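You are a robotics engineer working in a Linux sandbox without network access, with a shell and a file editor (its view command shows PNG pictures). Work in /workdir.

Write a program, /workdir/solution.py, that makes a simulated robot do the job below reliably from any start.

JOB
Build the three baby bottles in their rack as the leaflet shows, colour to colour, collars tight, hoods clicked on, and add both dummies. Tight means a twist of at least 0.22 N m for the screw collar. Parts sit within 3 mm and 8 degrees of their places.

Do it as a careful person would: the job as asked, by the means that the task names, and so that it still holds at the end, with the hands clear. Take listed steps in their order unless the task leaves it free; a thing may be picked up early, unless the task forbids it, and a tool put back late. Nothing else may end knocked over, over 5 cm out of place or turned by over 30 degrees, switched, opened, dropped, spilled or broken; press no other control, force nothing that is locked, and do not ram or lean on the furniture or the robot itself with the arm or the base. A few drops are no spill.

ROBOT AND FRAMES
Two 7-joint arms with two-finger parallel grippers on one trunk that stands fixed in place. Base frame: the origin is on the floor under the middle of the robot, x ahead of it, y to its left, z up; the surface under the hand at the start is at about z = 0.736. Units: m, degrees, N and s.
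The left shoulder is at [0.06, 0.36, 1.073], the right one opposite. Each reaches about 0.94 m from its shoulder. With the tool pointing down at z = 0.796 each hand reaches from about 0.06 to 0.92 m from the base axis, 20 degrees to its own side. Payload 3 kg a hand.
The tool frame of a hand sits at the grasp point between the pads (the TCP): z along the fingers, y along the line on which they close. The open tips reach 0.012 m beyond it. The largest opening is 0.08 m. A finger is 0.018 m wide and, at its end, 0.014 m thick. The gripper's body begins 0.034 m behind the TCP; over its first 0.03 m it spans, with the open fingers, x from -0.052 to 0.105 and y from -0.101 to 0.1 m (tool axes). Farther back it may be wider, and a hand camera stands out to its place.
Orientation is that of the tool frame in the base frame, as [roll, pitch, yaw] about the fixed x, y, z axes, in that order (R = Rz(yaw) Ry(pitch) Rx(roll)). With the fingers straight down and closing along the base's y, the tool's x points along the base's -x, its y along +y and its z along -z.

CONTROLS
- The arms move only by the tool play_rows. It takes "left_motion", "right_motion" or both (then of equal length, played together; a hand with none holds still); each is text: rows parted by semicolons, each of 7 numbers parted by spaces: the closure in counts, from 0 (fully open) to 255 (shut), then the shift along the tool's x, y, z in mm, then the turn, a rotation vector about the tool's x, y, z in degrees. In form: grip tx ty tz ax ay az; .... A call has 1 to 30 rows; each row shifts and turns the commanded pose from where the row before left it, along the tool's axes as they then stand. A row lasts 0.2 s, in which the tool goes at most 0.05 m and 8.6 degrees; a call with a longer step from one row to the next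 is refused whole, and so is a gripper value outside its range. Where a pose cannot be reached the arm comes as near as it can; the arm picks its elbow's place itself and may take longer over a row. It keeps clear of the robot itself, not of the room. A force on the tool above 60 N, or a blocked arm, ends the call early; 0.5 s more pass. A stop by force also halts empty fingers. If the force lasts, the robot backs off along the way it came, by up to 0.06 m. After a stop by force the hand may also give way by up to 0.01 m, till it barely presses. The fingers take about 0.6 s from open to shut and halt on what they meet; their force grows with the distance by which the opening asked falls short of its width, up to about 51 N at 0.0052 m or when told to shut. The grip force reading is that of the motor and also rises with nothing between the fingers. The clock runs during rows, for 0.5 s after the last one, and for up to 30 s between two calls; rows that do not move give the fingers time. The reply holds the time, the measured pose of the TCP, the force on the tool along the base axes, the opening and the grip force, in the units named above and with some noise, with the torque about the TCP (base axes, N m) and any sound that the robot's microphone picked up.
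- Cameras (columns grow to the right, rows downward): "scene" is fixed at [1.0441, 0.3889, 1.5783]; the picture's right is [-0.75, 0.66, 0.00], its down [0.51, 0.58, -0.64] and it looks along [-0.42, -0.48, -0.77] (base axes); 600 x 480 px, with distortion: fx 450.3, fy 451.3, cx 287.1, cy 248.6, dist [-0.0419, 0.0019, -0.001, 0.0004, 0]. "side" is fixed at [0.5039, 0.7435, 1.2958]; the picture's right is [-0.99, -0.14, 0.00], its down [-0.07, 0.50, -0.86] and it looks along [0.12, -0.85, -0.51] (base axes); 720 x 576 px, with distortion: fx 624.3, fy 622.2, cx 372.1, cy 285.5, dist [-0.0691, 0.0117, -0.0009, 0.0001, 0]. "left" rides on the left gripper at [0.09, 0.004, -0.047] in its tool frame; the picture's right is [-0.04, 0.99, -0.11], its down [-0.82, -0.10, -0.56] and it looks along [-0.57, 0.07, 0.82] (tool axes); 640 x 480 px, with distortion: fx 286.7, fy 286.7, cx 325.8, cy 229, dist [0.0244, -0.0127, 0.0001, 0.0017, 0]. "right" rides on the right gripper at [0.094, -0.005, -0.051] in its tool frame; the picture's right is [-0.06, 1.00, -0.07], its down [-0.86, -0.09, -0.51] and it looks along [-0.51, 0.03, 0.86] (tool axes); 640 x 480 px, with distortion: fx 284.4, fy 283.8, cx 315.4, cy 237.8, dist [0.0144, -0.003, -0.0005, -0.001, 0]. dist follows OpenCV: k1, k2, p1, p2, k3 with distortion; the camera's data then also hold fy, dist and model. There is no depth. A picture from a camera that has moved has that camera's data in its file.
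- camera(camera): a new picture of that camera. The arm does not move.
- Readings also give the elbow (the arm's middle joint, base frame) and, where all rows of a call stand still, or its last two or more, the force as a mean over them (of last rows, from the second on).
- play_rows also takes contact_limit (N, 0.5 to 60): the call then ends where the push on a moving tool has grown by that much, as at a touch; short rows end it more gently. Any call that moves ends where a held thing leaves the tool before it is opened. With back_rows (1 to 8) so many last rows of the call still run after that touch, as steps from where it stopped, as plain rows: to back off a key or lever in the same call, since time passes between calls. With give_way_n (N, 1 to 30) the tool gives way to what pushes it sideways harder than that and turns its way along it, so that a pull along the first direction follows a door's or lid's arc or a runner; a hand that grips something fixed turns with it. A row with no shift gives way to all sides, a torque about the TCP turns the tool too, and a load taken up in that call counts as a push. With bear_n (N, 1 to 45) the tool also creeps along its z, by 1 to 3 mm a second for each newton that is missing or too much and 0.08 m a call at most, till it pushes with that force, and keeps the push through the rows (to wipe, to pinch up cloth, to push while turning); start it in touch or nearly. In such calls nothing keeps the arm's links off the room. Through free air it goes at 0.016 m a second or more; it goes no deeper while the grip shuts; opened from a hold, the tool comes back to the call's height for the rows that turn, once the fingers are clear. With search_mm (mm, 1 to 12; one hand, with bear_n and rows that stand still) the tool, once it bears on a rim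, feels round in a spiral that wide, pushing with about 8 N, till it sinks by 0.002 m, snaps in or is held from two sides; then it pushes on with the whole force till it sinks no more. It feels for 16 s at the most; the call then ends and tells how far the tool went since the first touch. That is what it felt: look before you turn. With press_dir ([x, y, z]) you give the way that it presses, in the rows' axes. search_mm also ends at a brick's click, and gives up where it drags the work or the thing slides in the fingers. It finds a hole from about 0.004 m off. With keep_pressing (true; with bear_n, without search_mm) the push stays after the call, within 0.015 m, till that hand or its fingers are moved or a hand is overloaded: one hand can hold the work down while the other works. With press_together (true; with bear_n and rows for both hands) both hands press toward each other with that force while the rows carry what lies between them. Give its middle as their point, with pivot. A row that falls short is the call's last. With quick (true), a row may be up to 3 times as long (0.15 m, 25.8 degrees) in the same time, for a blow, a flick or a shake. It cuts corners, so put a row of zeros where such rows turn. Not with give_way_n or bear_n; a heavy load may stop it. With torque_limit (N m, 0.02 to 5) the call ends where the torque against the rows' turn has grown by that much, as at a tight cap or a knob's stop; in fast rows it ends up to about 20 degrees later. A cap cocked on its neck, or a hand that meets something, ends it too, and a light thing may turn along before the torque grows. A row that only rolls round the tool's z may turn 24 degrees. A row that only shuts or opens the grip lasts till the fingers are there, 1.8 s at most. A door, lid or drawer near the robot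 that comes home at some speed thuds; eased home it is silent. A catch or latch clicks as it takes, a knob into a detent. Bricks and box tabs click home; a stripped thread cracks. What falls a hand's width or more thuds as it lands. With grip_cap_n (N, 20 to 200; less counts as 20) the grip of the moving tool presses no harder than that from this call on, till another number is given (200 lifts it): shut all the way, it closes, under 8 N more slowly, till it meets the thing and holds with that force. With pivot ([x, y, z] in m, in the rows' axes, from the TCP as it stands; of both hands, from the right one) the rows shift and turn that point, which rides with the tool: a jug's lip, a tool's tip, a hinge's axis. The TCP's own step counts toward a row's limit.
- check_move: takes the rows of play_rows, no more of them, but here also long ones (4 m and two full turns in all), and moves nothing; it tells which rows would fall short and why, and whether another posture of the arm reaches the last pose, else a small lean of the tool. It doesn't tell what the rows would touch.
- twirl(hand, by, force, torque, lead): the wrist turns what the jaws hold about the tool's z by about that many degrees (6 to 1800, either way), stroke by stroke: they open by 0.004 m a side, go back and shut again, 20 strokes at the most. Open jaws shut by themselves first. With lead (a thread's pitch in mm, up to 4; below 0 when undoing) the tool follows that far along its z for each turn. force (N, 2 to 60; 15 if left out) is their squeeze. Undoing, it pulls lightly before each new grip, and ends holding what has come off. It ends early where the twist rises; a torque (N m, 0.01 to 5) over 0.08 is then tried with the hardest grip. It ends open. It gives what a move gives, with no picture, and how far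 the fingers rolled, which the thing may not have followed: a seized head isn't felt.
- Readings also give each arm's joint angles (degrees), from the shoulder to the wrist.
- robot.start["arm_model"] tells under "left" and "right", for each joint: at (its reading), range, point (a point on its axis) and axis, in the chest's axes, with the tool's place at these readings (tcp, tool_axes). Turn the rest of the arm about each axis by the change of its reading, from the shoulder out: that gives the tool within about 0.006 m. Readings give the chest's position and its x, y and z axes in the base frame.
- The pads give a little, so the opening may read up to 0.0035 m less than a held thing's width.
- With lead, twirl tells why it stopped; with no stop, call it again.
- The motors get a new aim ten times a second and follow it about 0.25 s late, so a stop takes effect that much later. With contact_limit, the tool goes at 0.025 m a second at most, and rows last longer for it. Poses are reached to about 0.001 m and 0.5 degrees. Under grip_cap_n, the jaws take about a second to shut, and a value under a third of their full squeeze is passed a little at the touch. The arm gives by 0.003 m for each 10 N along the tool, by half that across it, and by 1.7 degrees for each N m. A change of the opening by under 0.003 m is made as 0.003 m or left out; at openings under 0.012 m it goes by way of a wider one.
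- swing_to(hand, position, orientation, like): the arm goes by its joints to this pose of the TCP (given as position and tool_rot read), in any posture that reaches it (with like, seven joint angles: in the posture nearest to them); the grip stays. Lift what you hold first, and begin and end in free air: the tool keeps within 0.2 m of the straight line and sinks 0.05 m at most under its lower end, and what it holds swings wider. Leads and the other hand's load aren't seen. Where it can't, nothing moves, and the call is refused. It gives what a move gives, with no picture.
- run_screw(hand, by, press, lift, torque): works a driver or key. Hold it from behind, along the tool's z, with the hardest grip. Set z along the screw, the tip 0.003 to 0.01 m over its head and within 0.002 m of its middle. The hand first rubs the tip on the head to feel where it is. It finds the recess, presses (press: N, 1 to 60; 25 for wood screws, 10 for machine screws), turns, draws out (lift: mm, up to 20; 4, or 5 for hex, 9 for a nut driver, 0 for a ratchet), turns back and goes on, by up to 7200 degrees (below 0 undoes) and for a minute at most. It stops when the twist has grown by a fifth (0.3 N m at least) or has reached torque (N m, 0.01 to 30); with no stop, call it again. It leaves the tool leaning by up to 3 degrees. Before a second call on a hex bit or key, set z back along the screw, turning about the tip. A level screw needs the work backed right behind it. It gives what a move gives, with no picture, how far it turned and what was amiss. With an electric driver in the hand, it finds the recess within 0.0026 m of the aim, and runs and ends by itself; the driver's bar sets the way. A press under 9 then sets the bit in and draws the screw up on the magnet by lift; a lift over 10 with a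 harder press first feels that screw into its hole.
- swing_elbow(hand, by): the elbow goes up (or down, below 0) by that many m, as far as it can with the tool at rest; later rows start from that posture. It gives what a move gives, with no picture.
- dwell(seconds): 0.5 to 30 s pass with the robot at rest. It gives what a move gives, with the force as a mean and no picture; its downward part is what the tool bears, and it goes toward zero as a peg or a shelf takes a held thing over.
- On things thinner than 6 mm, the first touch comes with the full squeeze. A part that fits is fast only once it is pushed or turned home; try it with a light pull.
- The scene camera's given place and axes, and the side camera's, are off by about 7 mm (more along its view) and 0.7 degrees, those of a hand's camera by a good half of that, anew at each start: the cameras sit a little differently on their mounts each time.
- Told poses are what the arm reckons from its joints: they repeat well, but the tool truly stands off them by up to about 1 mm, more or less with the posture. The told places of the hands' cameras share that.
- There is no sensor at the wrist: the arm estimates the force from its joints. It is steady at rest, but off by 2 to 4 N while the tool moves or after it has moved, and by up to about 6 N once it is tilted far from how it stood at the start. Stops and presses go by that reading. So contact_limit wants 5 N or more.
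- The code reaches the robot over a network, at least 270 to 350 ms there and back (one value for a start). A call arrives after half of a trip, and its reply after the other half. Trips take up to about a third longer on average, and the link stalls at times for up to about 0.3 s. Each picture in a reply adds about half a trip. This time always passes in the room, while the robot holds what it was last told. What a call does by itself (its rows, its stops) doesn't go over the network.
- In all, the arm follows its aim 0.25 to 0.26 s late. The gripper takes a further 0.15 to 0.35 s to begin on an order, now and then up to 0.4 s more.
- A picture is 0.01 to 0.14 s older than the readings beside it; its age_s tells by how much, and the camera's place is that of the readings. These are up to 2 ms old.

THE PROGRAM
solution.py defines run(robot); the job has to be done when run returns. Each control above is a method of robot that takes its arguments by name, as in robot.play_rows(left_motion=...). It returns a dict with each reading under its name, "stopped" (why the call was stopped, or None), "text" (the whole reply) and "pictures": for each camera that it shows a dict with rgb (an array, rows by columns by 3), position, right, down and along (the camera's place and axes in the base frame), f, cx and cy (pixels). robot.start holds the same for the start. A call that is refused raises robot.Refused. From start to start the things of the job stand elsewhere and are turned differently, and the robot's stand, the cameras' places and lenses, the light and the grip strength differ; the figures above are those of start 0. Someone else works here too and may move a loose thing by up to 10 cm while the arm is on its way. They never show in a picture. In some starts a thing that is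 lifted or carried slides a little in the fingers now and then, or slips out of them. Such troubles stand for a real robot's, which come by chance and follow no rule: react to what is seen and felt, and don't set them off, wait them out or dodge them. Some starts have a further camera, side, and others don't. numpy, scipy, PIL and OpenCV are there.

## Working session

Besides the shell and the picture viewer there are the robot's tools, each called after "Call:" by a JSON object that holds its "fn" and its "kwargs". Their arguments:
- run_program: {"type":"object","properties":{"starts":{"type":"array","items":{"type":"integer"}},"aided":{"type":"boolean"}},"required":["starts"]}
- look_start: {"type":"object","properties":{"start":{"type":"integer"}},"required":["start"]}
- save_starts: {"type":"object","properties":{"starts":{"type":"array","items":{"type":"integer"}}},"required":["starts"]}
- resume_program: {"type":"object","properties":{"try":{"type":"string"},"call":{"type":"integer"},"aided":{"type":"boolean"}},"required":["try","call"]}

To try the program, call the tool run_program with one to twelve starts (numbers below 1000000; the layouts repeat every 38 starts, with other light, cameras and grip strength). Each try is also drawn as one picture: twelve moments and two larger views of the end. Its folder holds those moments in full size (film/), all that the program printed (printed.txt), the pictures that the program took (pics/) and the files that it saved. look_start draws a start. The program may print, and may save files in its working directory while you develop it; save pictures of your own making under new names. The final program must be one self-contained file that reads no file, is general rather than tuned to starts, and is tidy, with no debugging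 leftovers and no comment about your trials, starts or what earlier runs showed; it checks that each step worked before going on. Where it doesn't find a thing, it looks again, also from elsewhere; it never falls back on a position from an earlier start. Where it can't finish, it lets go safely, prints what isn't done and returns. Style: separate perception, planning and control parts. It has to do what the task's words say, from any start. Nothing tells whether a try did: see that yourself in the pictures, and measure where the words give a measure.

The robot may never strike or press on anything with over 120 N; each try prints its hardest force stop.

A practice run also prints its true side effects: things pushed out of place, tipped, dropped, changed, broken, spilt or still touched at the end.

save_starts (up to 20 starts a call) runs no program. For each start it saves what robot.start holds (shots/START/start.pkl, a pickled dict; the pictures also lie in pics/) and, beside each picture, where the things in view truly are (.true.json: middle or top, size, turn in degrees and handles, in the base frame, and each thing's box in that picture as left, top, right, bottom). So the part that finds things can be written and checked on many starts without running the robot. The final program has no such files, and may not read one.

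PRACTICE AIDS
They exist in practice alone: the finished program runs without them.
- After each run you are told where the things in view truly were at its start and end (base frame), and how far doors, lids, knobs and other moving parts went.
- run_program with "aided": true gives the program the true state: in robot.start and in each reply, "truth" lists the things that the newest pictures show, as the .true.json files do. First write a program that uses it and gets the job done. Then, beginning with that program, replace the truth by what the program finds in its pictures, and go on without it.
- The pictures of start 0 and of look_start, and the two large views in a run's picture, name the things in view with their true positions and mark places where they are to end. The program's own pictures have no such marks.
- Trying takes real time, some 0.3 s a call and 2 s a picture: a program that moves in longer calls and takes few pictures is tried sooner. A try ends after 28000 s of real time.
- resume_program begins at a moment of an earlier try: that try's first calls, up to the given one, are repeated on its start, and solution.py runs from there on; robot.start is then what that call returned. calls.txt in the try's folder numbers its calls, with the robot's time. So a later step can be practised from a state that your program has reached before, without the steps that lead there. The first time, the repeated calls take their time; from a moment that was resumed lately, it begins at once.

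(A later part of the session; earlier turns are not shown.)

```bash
              "hood": (12, 44.8), "dummy": (26, 40.2)}  # where a fallen part is taken to turn it, and the width
ENTRIES = {"bottle": 21, "vent": 45, "teat": 13, "collar": 46, "hood": 35, "dummy": 25}  # how deep each goes in
FOREARM = Block((-380, 55), (-120, 120), (-58, 58))


class Arm:''',1)
s=s.replace('''swing about
''','''swing about
        self.high[3] += 9
''')
s+='''
    def forearm(self, joints):
        """Frames at the wrist, with x along the forearm and y along the wrist's hinge."""
        _, points, axes = self.forward(joints)
        along = unit(points[:, 4] - points[:, 3])
        upward = unit(np.cross(along, axes[:, 5]))
        return frame(points[:, 4], np.stack([along, np.cross(upward, along), upward], -1))

    def sweep(self, start, end):
        """Tool poses, close together, along the even joint motion between two postures."""
        joints = np.linspace(start, end, 2 + int(abs(end - start).max() / 2))
        return self.forward(joints)[0], joints

    def drawn_in(self, pose):
        """The pose, brought toward the shoulder as far as it takes to reach it."""
        inward = unit((self.shoulder - pose[:3, 3]) * [1, 1, 0])
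        poses = frame(np.outer([*range(0, 300, 10), *range(-10, -150, -10)], inward)) @ pose
        return poses[np.argmax(self.solve(poses)[1] > -3)]
'''
open('p2a_arm.py','w').write(s)
E
cat > p2b_plan.py <<'E'


def line(start, end, stride, swing):
    """Poses along the straight way to the end, at most that far apart."""
    step = step_between(start, end)
    count = int(max(norm(step[:3]) / stride, norm(step[3:]) / swing)) + 1
    return start @ motion(np.outer(np.arange(1, count + 1) / count, step))


def thinned(poses):
    """As few of the poses as full-length rows allow."""
    kept = [poses[0]]
    for pose, following in zip(poses[1:], poses[2:]):
        step = step_between(kept[-1], following)
        if norm(step[:3]) > 47 or norm(step[3:]) > 8.2:
            kept.append(pose)
    return kept + [poses[-1]]


def lowered_onto(held, tool, seat):
    """The tool pose that stands the held part upright on its seat, with the least turn."""
    righting = frame(rotation=rotation(unit(np.cross(held.pose[:3, 2], [0, 0, 1])) * tilt_of(held.pose)))
    return frame(seat.pose[:3, 3]) @ righting @ frame(-held.pose[:3, 3]) @ tool


def top_grip(part, lean):
    """The tool pose in the part's frame, and the width between the pads."""
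    tips, width = part.scale * np.array(TOP_GRIPS[part.kind])
    height = tips + 12 * np.cos(np.radians(lean)) + 9 * abs(np.sin(np.radians(lean)))
    return shift(z=height) @ DOWN @ turn("y", lean), width


@dataclass
class Transfer:
    cost: float
    hand: object
    part: Body
    width: float
    opening: float
    pick: np.ndarray
    place: np.ndarray


class Planner:
    SPINS = turn("z", np.arange(0, 360, 10))

    def __init__(self, scene, hands):
        self.scene, self.hands = scene, hands

    def obstacles(self, hand, but=(), parked=True):
        """Points on everything that the hand has to keep off, the other arm included."""
        other = next(other for other in self.hands if other is not hand)
        pose = self.home(other) if parked else other.pose
        forearm = other.arm.forearm(other.arm.solve(pose[None])[0] if parked else other.joints[None])[0]
        points = np.vstack([self.scene.walls, *[body.points for body in self.scene.bodies(but)],
                            *[apply(pose, block.creases[:, 0]) for block in hand_blocks(80)],
                            apply(forearm, FOREARM.skin[::5, :3])])
        points = points[np.argsort(-points[:, 2])]
        return points[np.unique(points // 6, axis=0, return_index=True)[1]]

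    def clearance(self, arm, poses, joints, blocks, obstacles, floor):
        """How far, up to 30, the blocks on the tool and the forearm stay from the obstacles and the floor."""
        rooms = []
        for frames, block in [(poses, block) for block in blocks] + [(arm.forearm(joints), FOREARM)]:
            corners = apply(frames, block.corners)
            near = ((obstacles > corners.min((0, 1)) - 30) & (obstacles < corners.max((0, 1)) + 30)).all(1)
            room = block.distance(apply(np.linalg.inv(frames), obstacles[near])).min(1, initial=30)
            rooms.append(np.minimum(room, corners[..., 2].min(1) - floor))
        return np.minimum(np.min(rooms[:2], 0) + 3.5, np.min(rooms[2:], 0))  # the finger tips may come closer

    def costs(self, hand, poses, gap, rise, obstacles):
        """How awkward it is to come down to each pose from that far above; infinite if it can't be done."""
        joints, spare = hand.arm.solve(np.concatenate([poses, shift(z=rise) @ poses]))
        joints, spare = joints[:len(poses)], spare.reshape(2, -1).min(0)
        costs, able = np.full(len(poses), np.inf), spare > 0
        if able.any():
            room = self.clearance(hand.arm, poses[able], joints[able], hand_blocks(gap), obstacles, self.scene.level)
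            costs[able] = (np.where(room > 4.5, 250 / room.clip(1, 25) - 10, np.inf) + 100 / (spare[able].clip(0, 15) + 5) - 5
                           + abs(joints[able, 6] + 30) / 40 + abs(joints[able, 4]) / 15)
        return costs

    def best_pick(self, hand, part, grip, width, obstacles):
        """The cost, opening and tool pose for taking the part with that grip."""
        poses = part.pose @ self.SPINS @ grip
        if tilt_of(part.pose) > 30:
            poses = poses[abs(poses[:, 2, 1]) < 0.2]
        options = []
        if all(block.distance(apply(np.linalg.inv(poses[0]), part.points)).min() > 3 for block in hand_blocks(0)[4:]):
            for extra, play in ((0, 22), (4, 10)):
                costs = self.costs(hand, poses, width + play, HOVER, obstacles) + 30 * abs(poses[:, 2, 1])
                options.append((costs.min() + extra, width + play, poses[costs.argmin()]))
                if costs.min() < 6:
                    break
        return min(options, key=lambda option: option[0], default=(np.inf, 0, None))

    def transfer(self, parts, step):
        """The best way to take one of the parts straight to the step's seat, or None."""
        seat, best = self.scene.seat(step), None
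        at_seat = {hand: self.obstacles(hand, but=step.below) for hand in self.hands}
        at_part = {(hand, part): self.obstacles(hand, but=[part]) for hand in self.hands for part in parts}
        for lean, hand in itertools.product((0, -10, 10, -20, 20, -28, 28, -36, 36, -44, 44), self.hands):
            cost = abs(lean) / 3 + lean ** 2 / 100 + 3 * hand.parked
            if best and cost >= best.cost:
                continue
            grip, width = top_grip(seat, lean)
            places = seat.pose @ self.SPINS @ grip
            costs = cost + self.costs(hand, places, width + 12, ENTRIES[step.kind] + 25, at_seat[hand])
            for part in parts:
                if costs.min() < (best.cost if best else np.inf):
                    extra, opening, pick = self.best_pick(hand, part, grip, width, at_part[hand, part])
                    if costs.min() + extra < (best.cost if best else np.inf):
                        best = Transfer(costs.min() + extra, hand, part, width, opening, pick, places[costs.argmin()])
        return best

    def stroke(self, step, grip_at, gap):
        """The hand and the longest clockwise run of tool poses, grip_at(lean) each, round the step's seat."""
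        options = []
        for lean, hand in itertools.product((0, -10, 10, -20, 20, -30, 30), self.hands):
            if lean and options and min(option[0] for option in options) < abs(lean):
                break
            poses = self.scene.seat(step).pose @ self.SPINS[::-1] @ grip_at(lean)
            costs = self.costs(hand, poses, gap, 45, self.obstacles(hand, but=[step, *step.below]))
            for first in range(36):
                run = list(itertools.takewhile(lambda index: costs[index] < 40, (first + np.arange(25)) % 36))
                if len(run) > 3:
                    cost = abs(lean) + 25 - len(run) + costs[run].mean() + 3 * hand.parked
                    options.append((cost, hand, poses[run]))
        if not options:
            raise Setback("no hand gets at it")
        return min(options, key=lambda option: option[0])[1:]

    def route(self, hand, goal, gap):
        """Tool poses that lead up, across and down to the goal without touching anything."""
        arm, obstacles = hand.arm, self.obstacles(hand, parked=False)
        blocks = hand_blocks(max(gap, hand.gap)) + [Block((-9, 9), (-gap / 2, gap / 2), (-34, 12))]
        if hand.load:
            blocks.append(Block(*zip(hand.load.points.min(0), hand.load.points.max(0))))
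        floor = self.scene.level + (115 if any(not step.placed for step in self.scene.steps[:3]) else 65)

        def climbs(pose):
            options = []
            for rise in (0, 30, 60, 100, 150, 210, 280):
                top = arm.drawn_in(shift(z=rise) @ pose) if rise else pose
                poses = np.concatenate([[pose], line(pose, top, 15, 4)])
                joints = arm.solve(poses)[0]
                room = self.clearance(arm, poses, joints, blocks, obstacles, self.scene.level)
                if room.min() > min(room[0] - 3, 10):
                    options.append((rise, top, joints[-1]))
            return options

        best = (0, None)
        for up, down in sorted(itertools.product(climbs(hand.pose), climbs(goal)), key=lambda pair: pair[0][0] + pair[1][0]):
            poses, joints = arm.sweep(up[2], down[2])
            room = self.clearance(arm, poses, joints, blocks, obstacles, floor).min()
            if room > best[0]:
                best = (room, [up[1]] * bool(up[0]) + thinned(poses)[1:-1] + [down[1]] * bool(down[0]) + [goal])
            if room > 16:
                break
        if best[0] < 4:
            raise Setback("there is no free way")
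        return best[1]

    def home(self, hand):
        """Where the hand waits while the other one works."""
        outward = np.clip(hand.sign * self.scene.middle - 60, 0, 180) / 5.5
        return frame(hand.arm.shoulder) @ turn("z", hand.sign * outward) @ shift(330, 0, 150) @ DOWN

    def survey(self, hand, nudge):
        """Tool poses from which the hand's camera overlooks its half of the table, from above the leaflet."""
        poses = []
        for x, y, yaw, lean in ((450, 90, 0, 20), (460, 360, 20, 20), (620, 330, 95, 30), (770, 360, 150, 32), (720, 110, 165, 32)):
            attitude = turn("z", -hand.sign * yaw) @ DOWN @ turn("y", lean)
            eye = np.array([x + nudge, self.scene.middle + 30 + hand.sign * (y + nudge), self.scene.level + 420])
            poses.append(hand.arm.drawn_in(frame(eye - (attitude @ hand.camera.mount)[:3, 3]) @ attitude))
        return [pose for pose, spare in zip(poses, hand.arm.solve(np.array(poses))[1]) if spare > -8]

    def viewpoints(self, hand, target, count, turning=360):
        """Tool poses, unlike each other and well above all parts, from which the camera sees the target."""
        yaw, lean, distance, aside = combinations(range(0, 360, 20), (-20, 0, 20), (260, 330, 400), (0, -0.25))
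        attitudes = turn("z", yaw) @ DOWN @ turn("y", lean)
        cameras = attitudes @ hand.camera.mount
        sights = cameras[:, :3, 2] + aside[:, None] * cameras[:, :3, 1]
        poses = frame(target - distance[:, None] * sights - cameras[:, :3, 3]) @ attitudes
        joints, spare = hand.arm.solve(poses)
        room = self.clearance(hand.arm, poses, joints, hand_blocks(80), self.obstacles(hand), self.scene.level + 130)
        able = np.flatnonzero((spare > 5) & (room > 25) & (abs(joints[:, 6] - hand.joints[6]) < turning))
        if not len(able):
            return []
        traits, chosen = (poses[:, :3, :3] * [1, 1, 3]).reshape(-1, 9), [able[distance[able].argmin()]]
        while len(chosen) < min(count, len(able)):
            chosen.append(able[np.argmax(norm(traits[able, None] - traits[chosen]).min(1) / distance[able])])
        chosen.sort(key=lambda index: joints[index, 6], reverse=bool(hand.joints[6] > joints[chosen, 6].mean()))
        return list(poses[chosen])
E
cat > p3_hand.py <<'E'


# ----------------------------------------------------------------------------------------------
# Control
# ----------------------------------------------------------------------------------------------

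class Hand:
    def __init__(self, robot, side):
        self.robot, self.side, self.sign = robot, side, 1 if side == "left" else -1
        self.arm = Arm(robot.start, side)
        self.camera = Camera(self.picture(), self.arm.tool)
        self.closure, self.load, self.parked, self.heard = 0, None, False, ""
        self.read(robot.start)

    def read(self, reply):
        def reading(name):
            return np.array(reply[f"{self.side}_{name}"], float)

        attitude = Rotation.from_euler("xyz", reading("tool_rot"), degrees=True).as_matrix()
        self.pose, self.joints = frame(1000 * reading("position"), attitude), reading("joint angles")
        self.gap, self.force, self.torque = 1000 * reading("finger_gap"), reading("force"), reading("ft_torque")
        self.heard += "".join(row for row in reply["text"].splitlines() if row.startswith("heard"))

    def picture(self):
        return self.robot.camera(camera=self.side)["pictures"][self.side]

    def look(self):
        return View(self.camera, self.picture(), self.gap)

    def play(self, steps, **options):
        """Plays the steps as rows; tells whether they ran without a stop."""
        rows = [" ".join([str(self.closure), *(f"{value:.3f}" for value in step)]) for step in steps]
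        for first in range(0, len(rows), 30):
            reply = self.robot.play_rows(**{f"{self.side}_motion": "; ".join(rows[first:first + 30])}, **options)
            self.read(reply)
            if reply["stopped"]:
                return False
        return True

    def follow(self, waypoints, stride=48, **options):
        poses = [self.pose]
        for waypoint in waypoints:
            poses.extend(line(poses[-1], waypoint, stride, 8.4))
        return self.play(step_between(np.array(poses[:-1]), np.array(poses[1:])), **options)

    def off(self, pose):
        """How far the tool is from the pose; a degree counts as 1.5 mm."""
        return norm(step_between(self.pose, pose) * [1, 1, 1, 1.5, 1.5, 1.5])

    def reach(self, pose, within=0.5):
        """Goes straight to a pose nearby and corrects what is left over."""
        for _ in range(3):
            if self.off(pose) > within and not self.follow([pose], stride=25):
                raise Setback("the hand was stopped")
        if self.off(pose) > within + 2.5:
            raise Setback("the arm falls short")

    def swing(self, pose):
        """Goes to a pose nearby by the joints, which also brings the elbow upright."""
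        self.read(self.robot.swing_to(
            hand=self.side, position=(pose[:3, 3] / 1000).tolist(), like=self.arm.solve(pose[None])[0][0].tolist(),
            orientation=Rotation.from_matrix(pose[:3, :3]).as_euler("xyz", degrees=True).tolist()))

    def rise(self, height):
        return self.follow([self.arm.drawn_in(shift(z=height) @ self.pose)], stride=20)

    def set_opening(self, gap):
        self.closure = int(np.clip(round(255 * (1 - gap / 80)), 0, 255))

    def open(self, gap):
        self.set_opening(gap)
        self.load = None
        self.play(np.zeros((1, 6)))

    def close(self, force):
        self.closure = 255
        self.play(np.zeros((1, 6)), grip_cap_n=force)

    def bear(self, force, steps, **options):
        """Plays the steps while pressing straight down with that force."""
        return self.play(steps, bear_n=force, press_dir=(-self.pose[2, :3]).round(3).tolist(), **options)
E
cat > p4_job.py <<'E'


# ----------------------------------------------------------------------------------------------
# The job
# ----------------------------------------------------------------------------------------------

class Job:
    def __init__(self, robot):
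        self.robot = robot
        self.hands = [Hand(robot, "left"), Hand(robot, "right")]
        self.scene = Scene(np.mean([hand.pose[1, 3] for hand in self.hands]))
        self.planner = Planner(self.scene, self.hands)

    def move(self, hand, goal, gap=None):
        route = self.planner.route(hand, goal, hand.gap if gap is None else gap)
        if gap is not None:
            hand.set_opening(gap)
        hand.parked = False
        if not hand.follow(route):
            raise Setback("the hand was stopped on its way")
        if hand.off(goal) > 12 or abs(hand.joints[2]) > 45:
            note(" SWING", hand.off(goal), hand.joints)  # dev
            hand.swing(goal)

    def park(self, hand):
        if not hand.parked:
            self.move(hand, self.planner.home(hand))
            hand.parked = True

    def travel(self, hand, goal, gap=None):
        self.park(next(other for other in self.hands if other is not hand))
        self.move(hand, goal, gap)

    def views_from(self, hand, poses):
        views = []
        for pose in poses:
            self.travel(hand, pose, 80)
            views.append(hand.look())
        return views

    def survey(self, nudge):
        return [view for hand in sorted(self.hands, key=lambda hand: hand.parked)
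                for view in self.views_from(hand, self.planner.survey(hand, nudge))]

    def look_at(self, point):
        hand = min(self.hands, key=lambda hand: abs(norm(point - hand.arm.shoulder) - 600) + 100 * hand.parked)
        return self.views_from(hand, self.planner.viewpoints(hand, point, 3, turning=130))

    def get_bearings(self):
        views = []
        for nudge in (0, -60, 50):
            views = views[-10:] + self.survey(nudge)
            if self.scene.find_rack(views):
                break
        else:
            raise Setback("the rack is nowhere to be seen")
        for hand in sorted(self.hands, key=lambda hand: hand.parked):
            views += self.views_from(hand, self.planner.viewpoints(hand, self.scene.rack.centre, 5))
        self.scene.take_stock(views)

    def pick(self, plan):
        hand = plan.hand
        self.travel(hand, shift(z=HOVER) @ plan.pick, plan.opening)
        part = self.scene.track(plan.part, [hand.look()])
        if not part:
            raise Setback("the part is not where it was")
        pick = part.pose @ np.linalg.inv(plan.part.pose) @ plan.pick
        hand.reach(shift(z=min(HOVER, part.points[:, 2].max() - pick[2, 3] + 20)) @ pick, within=1)
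        if not hand.follow([pick], stride=5, contact_limit=10) and hand.off(pick) > 3:
            raise Setback("something is in the fingers' way")
        hand.reach(pick)
        hand.close(25)
        note(" grip", hand.gap, plan.width, hand.force)  # dev
        self.scene.loose.remove(part)
        if abs(hand.gap + 1.5 - plan.width) > 5:
            raise Setback("the fingers missed the part")
        load = part.moved(np.linalg.inv(hand.pose))
        hand.load = load.moved(shift(y=-load.centre[1]))
        if not hand.rise(HOVER):
            raise Setback("the part did not come along")

    def line_up(self, hand, step, height):
        """Brings the held part over its seat by sight; returns the tool pose that seats it."""
        for _ in range(3):
            view = hand.look()
            held = self.scene.held(hand.load.moved(view.tool), view)
            if not held:
                raise Setback("the part is no longer in the fingers")
            hand.load = held.moved(np.linalg.inv(view.tool))
            seat = self.scene.aim(step, view, [held])
            if not seat:
                raise Setback("its seat is not where it was")
            place = lowered_onto(held, view.tool, seat)
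            was_near = hand.off(shift(z=hand.pose[2, 3] - place[2, 3]) @ place) < 5
            hand.reach(shift(z=height if was_near else height + 12) @ place, within=0.4)
            if was_near:
                break
        return place

    def place(self, plan, step):
        hand, entry = plan.hand, ENTRIES[step.kind] * plan.part.scale
        self.travel(hand, shift(z=entry + 20) @ plan.place)
        hand.heard = ""
        for nudge in ((0, 0), (0, 0), (1.2, 0), (-1.2, 0), (0, 1.2), (0, -1.2)):
            place = self.line_up(hand, step, entry + 5) @ shift(*nudge)
            free = hand.follow([shift(z=-1.5) @ place], stride=3, contact_limit=7)
            note(" down", free, hand.pose[:3, 3] - place[:3, 3], hand.force, hand.gap, hand.heard)  # dev
            if hand.pose[2, 3] - place[2, 3] < (6 if step.kind == "hood" else 2.5):
                break
            hand.reach(shift(z=entry + 12) @ place, within=2)
        hand.open(plan.width + 12)
        hand.rise(45)
        views = [hand.look()]
        self.scene.track_rack(views)
        seen = self.scene.sighting(step, views)
        step.placed = True

    def tighten(self, step):
        collar = self.scene.seat(step)
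        width, raised = top_grip(collar, 0)[1], max(1, 43.3 * collar.scale - 44)
        hand, poses = self.planner.stroke(step, lambda lean: shift(z=raised) @ top_grip(collar, lean)[0], width + 10)
        self.travel(hand, shift(z=45) @ poses[0], width + 10)
        views = [hand.look()]
        self.scene.track_rack(views)
        seen = self.scene.sighting(step, views)
        seat = self.scene.aim(step, views[0])
        poses = frame(seat.centre - collar.centre) @ poses
        axis, sweep = frame(seat.centre), 10 * (len(poses) - 1)
        pace = 20 if tilt_of(poses[0]) > 179 else 8

        def turning(angle, pace):
            count = int(np.ceil(abs(angle) / pace))
            return [step_between(poses[0], axis @ turn("z", -angle / count) @ np.linalg.inv(axis) @ poses[0])] * count

        start, turned = poses[0], 0
        hand.reach(shift(z=25) @ start)
        while turned < 700:
            hand.reach(start)
            hand.close(200)
            hand.bear(18, np.zeros((3, 6)))
            before = hand.pose[2, 3]
            hand.bear(18, turning(sweep, pace))
            sunk, twist = before - hand.pose[2, 3], hand.torque[2]
            hand.open(width + 10)
            note(" run", sweep, sunk, twist, hand.torque[2], hand.pose[2, 3] - poses[0][2, 3], stack_truth(seat))  # dev
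            turned += sweep
            start = shift(z=max(start[2, 3] - sunk - poses[0][2, 3], -6.3 * collar.scale)) @ poses[0]
            hand.follow([shift(z=12) @ hand.pose])
            hand.play(turning(-sweep, pace))
        inward = unit((self.scene.rack.centre - seat.centre) * [1, 1, 0])
        for push in (0, 7, 13):
            hand.reach(start)
            hand.close(200)
            rest = hand.force
            hand.bear(40, np.zeros((5, 6)))
            for _ in range(3):
                lack = (hand.force - rest) * [1, 1, 0] + push * inward
                hand.bear(40, [(*(0.25 * lack @ hand.pose[:3, :3]), 0, 0, 0), np.zeros(6)])
            before = hand.torque[2]
            hand.bear(40, turning(20, 5) + turning(10, 2))
            twist, force = hand.torque[2], hand.force - rest
            hand.open(width + 10)
            note(" tight", push, before, twist, hand.torque[2], force, hand.pose[:3, 3] - start[:3, 3], stack_truth(seat))  # dev
            hand.follow([shift(z=28) @ hand.pose])
            hand.play(turning(-30, pace))
        hand.reach(shift(z=45) @ poses[0], within=3)

    def click(self, step):
        hood = self.scene.seat(step)

        def tips_on_top(lean):
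            return shift(z=hood.shape.height * hood.scale) @ DOWN @ turn("y", lean) @ shift(7 * np.sign(lean), 0, -12)

        heard = "".join(hand.heard for hand in self.hands)
        hand, poses = self.planner.stroke(step, tips_on_top, 0)
        press = min(poses, key=hand.off)
        self.travel(hand, shift(z=30) @ press, 0)
        hand.reach(shift(z=10) @ press)
        hand.follow([shift(z=-2) @ press], stride=2, contact_limit=6)
        note(" touch", hand.pose[:3, 3] - press[:3, 3], hand.force, hand.heard)  # dev
        for force in (15, 30, 45):
            hand.bear(force, np.zeros((6, 6)))
            note(" press", hand.pose[:3, 3] - press[:3, 3], hand.force, hand.heard)  # dev
        hand.follow([shift(z=45) @ hand.pose])
        hand.set_opening(60)
        hand.reach(shift(z=35) @ press, within=3)
        self.scene.sighting(step, [hand.look()])

    def attempt(self, step):
        if not step.placed:
            parts = [part for part in self.scene.loose if part.name == self.scene.seat(step).name]
            plan = self.planner.transfer(parts, step) if parts else None
            if not plan:
                raise Setback("no plan")
            note(step.label, plan.hand.side, plan.cost, "lean", 180 - tilt_of(plan.place))  # dev
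            self.pick(plan)
            self.place(plan, step)
        if step.kind == "collar":
            self.tighten(step)
        if step.kind == "hood":
            self.click(step)
        step.done = True

    def recover(self):
        for hand in self.hands:
            if not hand.parked:
                hand.open(hand.gap + 15)
                hand.rise(60)
                self.scene.update(self.look_at(np.append(hand.pose[:2, 3], self.scene.level)))
                break

    def run(self):
        self.get_bearings()
        for step in self.scene.steps:
            for _ in range(3):
                if not step.done and all(lower.done for lower in step.below):
                    try:
                        self.attempt(step)
                    except Setback as setback:
                        print(f"{step.label}: {setback}")
                        self.recover()
        for hand in self.hands:
            self.park(hand)


def run(robot):
    Job(robot).run()
E
cat > ../dev/devtail.py <<'E'


# ---- dev only ----
import pickle as _pk, time as _time, traceback as _tb
_S = dict(t=0, truth=[], rec=[], quiet=False)
def _f(x):
    if isinstance(x, (float, np.floating)) or (isinstance(x, np.ndarray) and x.ndim == 0): return ('%.2f' if abs(x) < 10 else '%.1f') % x
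    if isinstance(x, np.ndarray): return '[' + ' '.join('%.1f' % v for v in x.ravel()) + ']'
    return str(x)
_LINES = []
def note(*a):
    _LINES.append('%4d ' % _S['t'] + ' '.join(_f(x) for x in a))
    if _S.get('echo'): _print(_LINES[-1])
_print = print
def print(*a):
    note('PRINT', *a); _print(*a)
def stack_truth(seat):
    T = {t['name'].split()[1]: t for t in _S['truth'] if norm(1000 * np.array(t['centre'][:2]) - seat.centre[:2]) < 15}
    if 'collar' in T and 'bottle' in T: return 'b %d rel %d dz %d' % (T['bottle']['yaw'], (T['bottle']['yaw'] - T['collar']['yaw']) % 360, 1000 * (T['collar']['centre'][2] - T['bottle']['centre'][2]) + .5)
    return 'b %d' % T['bottle']['yaw'] if 'bottle' in T else ''
class _Rec:
    def __init__(s, robot): s.robot = robot; s.start = robot.start; s.Refused = robot.Refused
    def __getattr__(s, name):
        def call(**k):
            try: r = getattr(s.robot, name)(**k)
            except s.robot.Refused as e:
                note('REFUSED', name, e); _S['rec'].append((name, k, None)); raise
            _S['rec'].append((name, k, {**r, 'pictures': {c: {a: b for a, b in p.items() if a != 'rgb'} for c, p in (r.get('pictures') or {}).items()}}))
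            _S['t'] = r.get('time_s', _S['t']); _S['truth'] = r.get('truth') or _S['truth']
            if name != 'camera':
                ex = [l for l in r['text'].split('\n') if not l.startswith(('left_', 'right_', 'time_s', 'chest', 'left joints', 'right joints', 'stops so far', 'stopped in'))]
                if ex or (r['stopped'] and 'contact_limit' not in k): note('   >>', str(r['stopped'])[:100], ' | '.join(ex)[:200])
            return r
        return call
_run = run
def run(robot):
    t0, c0 = _time.time(), _time.process_time()
    try: _run(_Rec(robot))
    except Exception: print(_tb.format_exc()[-900:])
    note('real', _time.time() - t0, 'cpu', _time.process_time() - c0)
    if not _S.get('echo'):
        _pk.dump(({k: v for k, v in robot.start.items() if k != 'pictures'}, _S['rec']), open('rec.pkl', 'wb')); open('notes.txt', 'w').write('\n'.join(_LINES) + '\n')
E
cat > ../dev/build.py <<'E'
import glob,sys,re
src=''.join(open(f).read() for f in sorted(glob.glob('/workdir/src/p*.py')))
if len(sys.argv)>1 and sys.argv[1]=='final': src=''.join(l for l in src.splitlines(True) if not l.rstrip().endswith('# dev'))
else: src+=open('/workdir/dev/devtail.py').read()+''.join(open(f).read() for f in sys.argv[1:])
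compile(src,'solution.py','exec'); open('/workdir/solution.py','w').write(src); print(len(src.splitlines()),'lines')
E
cd ../dev; python3 - <<'E'
s=open('ds.py').read()
s=s.replace("open('/workdir/dev/cur.py','w').write(src)","open('/workdir/dev/cur.py','w').write(src+open('/workdir/dev/devtail.py').read())").replace("from cur import *","from cur import *\nimport cur\ndel print")
open('ds.py','w').write(s)
E
cat > t5.py <<'E'
from ds import *
from multiprocessing import Pool
class FH:
    def __init__(s,st,side,cam):
        s.side=side; s.sign=1 if side=='left' else -1; s.arm=Arm(st,side); s.camera=cam; s.parked=True; s.load=None; s.gap=80
    def at(s,p): s.pose=p; s.joints=s.arm.solve(p[None])[0][0]
def one(d):
    st,cams,V,T=load(d); V=V[2:]; t0=time.time(); sc=Scene(500*(st['left_position'][1]+st['right_position'][1])); out=[d[-7:]]
    sc.find_rack([v for v in V if v.tag=='survey']); sc.take_stock(V); t1=time.time()
    out+=['missing',[p.name for p in sc.missing()],[(p.name,round(tilt_of(p.pose))) for p in sc.loose if tilt_of(p.pose)>1],[(t['kind'],t['tilt']) for t in T if t['tilt']>2],'err %.1f'%max(min([norm(p.centre-t['c']) for p in sc.loose if p.kind==t['kind']]) for t in T if t['kind']!='rack' and t['tilt']<3)]
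    H=[FH(st,s,cams[s]) for s in cams]; pickle.dump((sc,H),open(d+'/scene.pkl','wb')); pl=Planner(sc,H)
    for h in H: h.at(pl.home(h))
    for s in sc.steps:
        p=pl.transfer([p for p in sc.loose if p.name==sc.seat(s).name],s)
        if p:
            out.append('%s%s%d/%d'%(s.kind[0],p.hand.side[0].upper(),round(180-tilt_of(p.place)),p.cost))
            try:
                pl.route(p.hand,shift(z=HOVER)@p.pick,p.opening); p.hand.at(shift(z=HOVER)@p.pick); sc.loose.remove(p.part); p.hand.load=p.part.moved(np.linalg.inv(p.pick)); p.hand.gap=p.width
                pl.route(p.hand,shift(z=ENTRIES[s.kind]*p.part.scale+20)@p.place,p.width)
            except Setback: out.append('NOROUTE')
            p.hand.load=None; p.hand.at(pl.home(p.hand))
        else: out.append(s.kind+' NONE')
        s.placed=True
        if s.kind=='collar':
            h,P=pl.stroke(s,lambda l:top_grip(sc.seat(s),l)[0],55); out.append('(%s%d x%d)'%(h.side[0],round(180-tilt_of(P[0])),len(P)))
        s.done=True
    return ' '.join(map(str,out))+' t %.0f %.0f'%(t1-t0,time.time()-t1)
if __name__=='__main__':
    for r in Pool(2).imap(one,DIRS): print(r)
E
export OMP_NUM_THREADS=1 OPENBLAS_NUM_THREADS=1; time python3 t5.py
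```

```text
_start0 missing [] [] [] err 2.6 bL0/8 bL10/8 bR0/3 NOROUTE vL10/9 vR0/3 vR10/8 teat NONE teat NONE teat NONE cL10/28 (l0 x25) cR10/25 (r10 x25) cR0/21 (r0 x25) hL10/31 hR0/37 hR0/31 dR20/45 dR20/45 t 14 25
start32 missing [] [] [] err 2.0 bL10/16 bL0/4 bL0/3 vL0/4 vR0/4 vL20/19 teat NONE teat NONE teat NONE cL10/24 (l0 x25) cL10/23 (l0 x14) cL0/18 (r0 x25) hL28/53 hL0/30 hL0/31 dR20/40 dR20/42 t 14 27
start42 missing [] [('dummy', 131)] [('dummy', 131)] err 1.7 bL0/3 bL0/3 bL0/3 vR0/4 vR0/3 vR36/42 teat NONE teat NONE teat NONE collar NONE (l0 x25) cR0/23 (r10 x25) cL0/20 (r0 x25) hL0/26 hR0/26 hL0/31 dR20/43 dummy NONE t 13 24
start10 missing [] [('vent', 75)] [('vent', 75)] err 2.7 bL0/3 bL0/3 bR0/3 vR0/3 vR10/8 vL44/99 teat NONE teat NONE teat NONE cR20/36 (l0 x25) cR0/20 (l0 x25) cL10/27 (r0 x25) hL0/33 hL0/35 hL0/28 dummy NONE dummy NONE t 19 22
start11 missing [] [] [] err 1.9 bL0/3 bL0/3 bL0/4 vR0/3 vL0/3 vL0/3 teat NONE teat NONE teat NONE collar NONE (l0 x25) cR10/24 (r10 x25) cL0/18 (r0 x25) hL0/25 hL0/26 hR0/24 dL20/44 dR10/51 t 13 24
start13 missing [] [('dummy', 60)] [('dummy', 60)] err 2.0 bL0/3 bR0/3 bL10/10 vR0/3 vL0/3 vR0/9 teat NONE teat NONE teat NONE cR0/19 (l0 x25) cL0/20 (r10 x25) cR10/25 (r0 x25) hL10/38 hR20/40 hL10/35 dummy NONE dummy NONE t 13 22
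start15 missing [] [('dummy', 61)] [('dummy', 60)] err 2.3 bR0/3 bR0/3 bL0/3 vR0/3 vR0/4 vR10/8 teat NONE teat NONE teat NONE cL0/20 (l0 x25) cR10/25 (r10 x25) cL0/20 (r0 x25) hR10/36 hL10/39 hL0/30 dR20/57 dummy NONE t 15 26
_start2 missing [] [] [] err 1.7 bR0/3 bL0/3 bL10/8 vL0/3 vL0/3 vR0/9 teat NONE teat NONE teat NONE cR28/44 (l0 x25) cR10/23 (r10 x25) cL10/29 (r0 x25) hL0/26 hR10/36 hR20/39 dR20/49 dL20/46 t 14 28
start20 missing [] [] [] err 3.8 bL10/10 bL0/3 bL0/3 vL20/15 vR44/64 vent NONE teat NONE teat NONE teat NONE cL10/23 (l10 x12) cL28/50 (l10 x25) cL0/17 (l0 x25) hR20/55 hL10/31 hood NONE dummy NONE dummy NONE t 14 21
start22 missing [] [] [] err 2.2 bL10/11 bL0/4 bL0/7 vR0/3 vR0/3 vR0/5 teat NONE teat NONE teat NONE cR0/24 (r0 x20) cL0/21 (r10 x25) cL20/35 (r0 x23) hL10/35 hL0/32 hR0/28 dR20/49 dR20/43 t 15 24
start25 missing [] [] [] err 2.5 bL0/6 bL0/3 bL0/4 vL0/3 vL0/3 vR0/3 teat NONE teat NONE teat NONE cL0/16 (l0 x19) cR10/21 (l10 x25) cL0/20 (l0 x24) hL10/30 hL0/24 hR0/30 dL28/53 dL28/59 t 14 23
start35 missing [] [('dummy', 69)] [('dummy', 70)] err 3.9 bR0/3 bL0/3 bL20/18 vL0/3 vL0/5 vR20/19 teat NONE teat NONE teat NONE cL0/26 (r0 x25) cR0/45 (l0 x25) cL10/25 (l0 x25) hL0/26 hR10/42 hL0/37 dummy NONE dummy NONE t 15 23
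_start4 missing [] [('dummy', 69)] [('dummy', 70)] err 1.8 bL0/3 bL0/3 bL0/3 vR0/4 vR0/3 vR36/45 teat NONE teat NONE teat NONE collar NONE (l0 x25) cR0/25 (r10 x25) cL0/18 (r0 x25) hL0/28 hR0/26 hL0/28 dR20/43 dummy NONE t 14 25
start73 missing [] [('dummy', 131)] [('dummy', 132)] err 2.3 bR0/3 bL0/3 bL20/18 vL0/3 vL0/4 vR20/20 teat NONE teat NONE teat NONE cL0/20 (r0 x25) cR10/28 (l0 x25) cL10/29 (l0 x25) hL0/30 hR10/37 hL0/29 dummy NONE dummy NONE t 15 22
start80 missing [] [('dummy', 130)] [('dummy', 131)] err 2.0 bL0/3 bL0/3 bL0/3 vR0/4 vR0/3 vR36/42 teat NONE teat NONE teat NONE collar NONE (l0 x25) cR0/21 (r10 x25) cL0/19 (r0 x25) hL0/27 hR0/27 hL0/26 dR20/43 dummy NONE t 15 24
real	5m16.567s
user	9m56.097s
sys	0m1.211s
```

```bash
cd /workdir && ls && wc -l src/* dev/*.py
```

```text
dev
pics
runs
shots
solution.py
src
start0
    79 src/p0_head.py
   216 src/p1a_shapes.py
   304 src/p1b_view.py
   248 src/p1c_find.py
    75 src/p2a_arm.py
   193 src/p2b_plan.py
    81 src/p3_hand.py
   227 src/p4_job.py
    35 dev/base0.py
     5 dev/build.py
    14 dev/cal.py
    45 dev/cal2.py
    29 dev/col.py
  1465 dev/cur.py
    42 dev/devtail.py
    36 dev/ds.py
    15 dev/e1.py
    31 dev/e2.py
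    23 dev/e3.py
    10 dev/e4.py
    10 dev/e5.py
    25 dev/e6.py
    51 dev/e7.py
    17 dev/fallen.py
    13 dev/h.py
    13 dev/handm.py
    24 dev/leaf.py
    14 dev/mont.py
    15 dev/ortho.py
    15 dev/prof.py
    31 dev/prof2.py
    10 dev/s2.py
     8 dev/st.py
    24 dev/survey.py
    16 dev/t1.py
    37 dev/t2.py
    22 dev/t3.py
    13 dev/t4.py
    29 dev/t5.py
    11 dev/tri.py
     7 dev/truth.py
    53 dev/vis0.py
  3631 total
```

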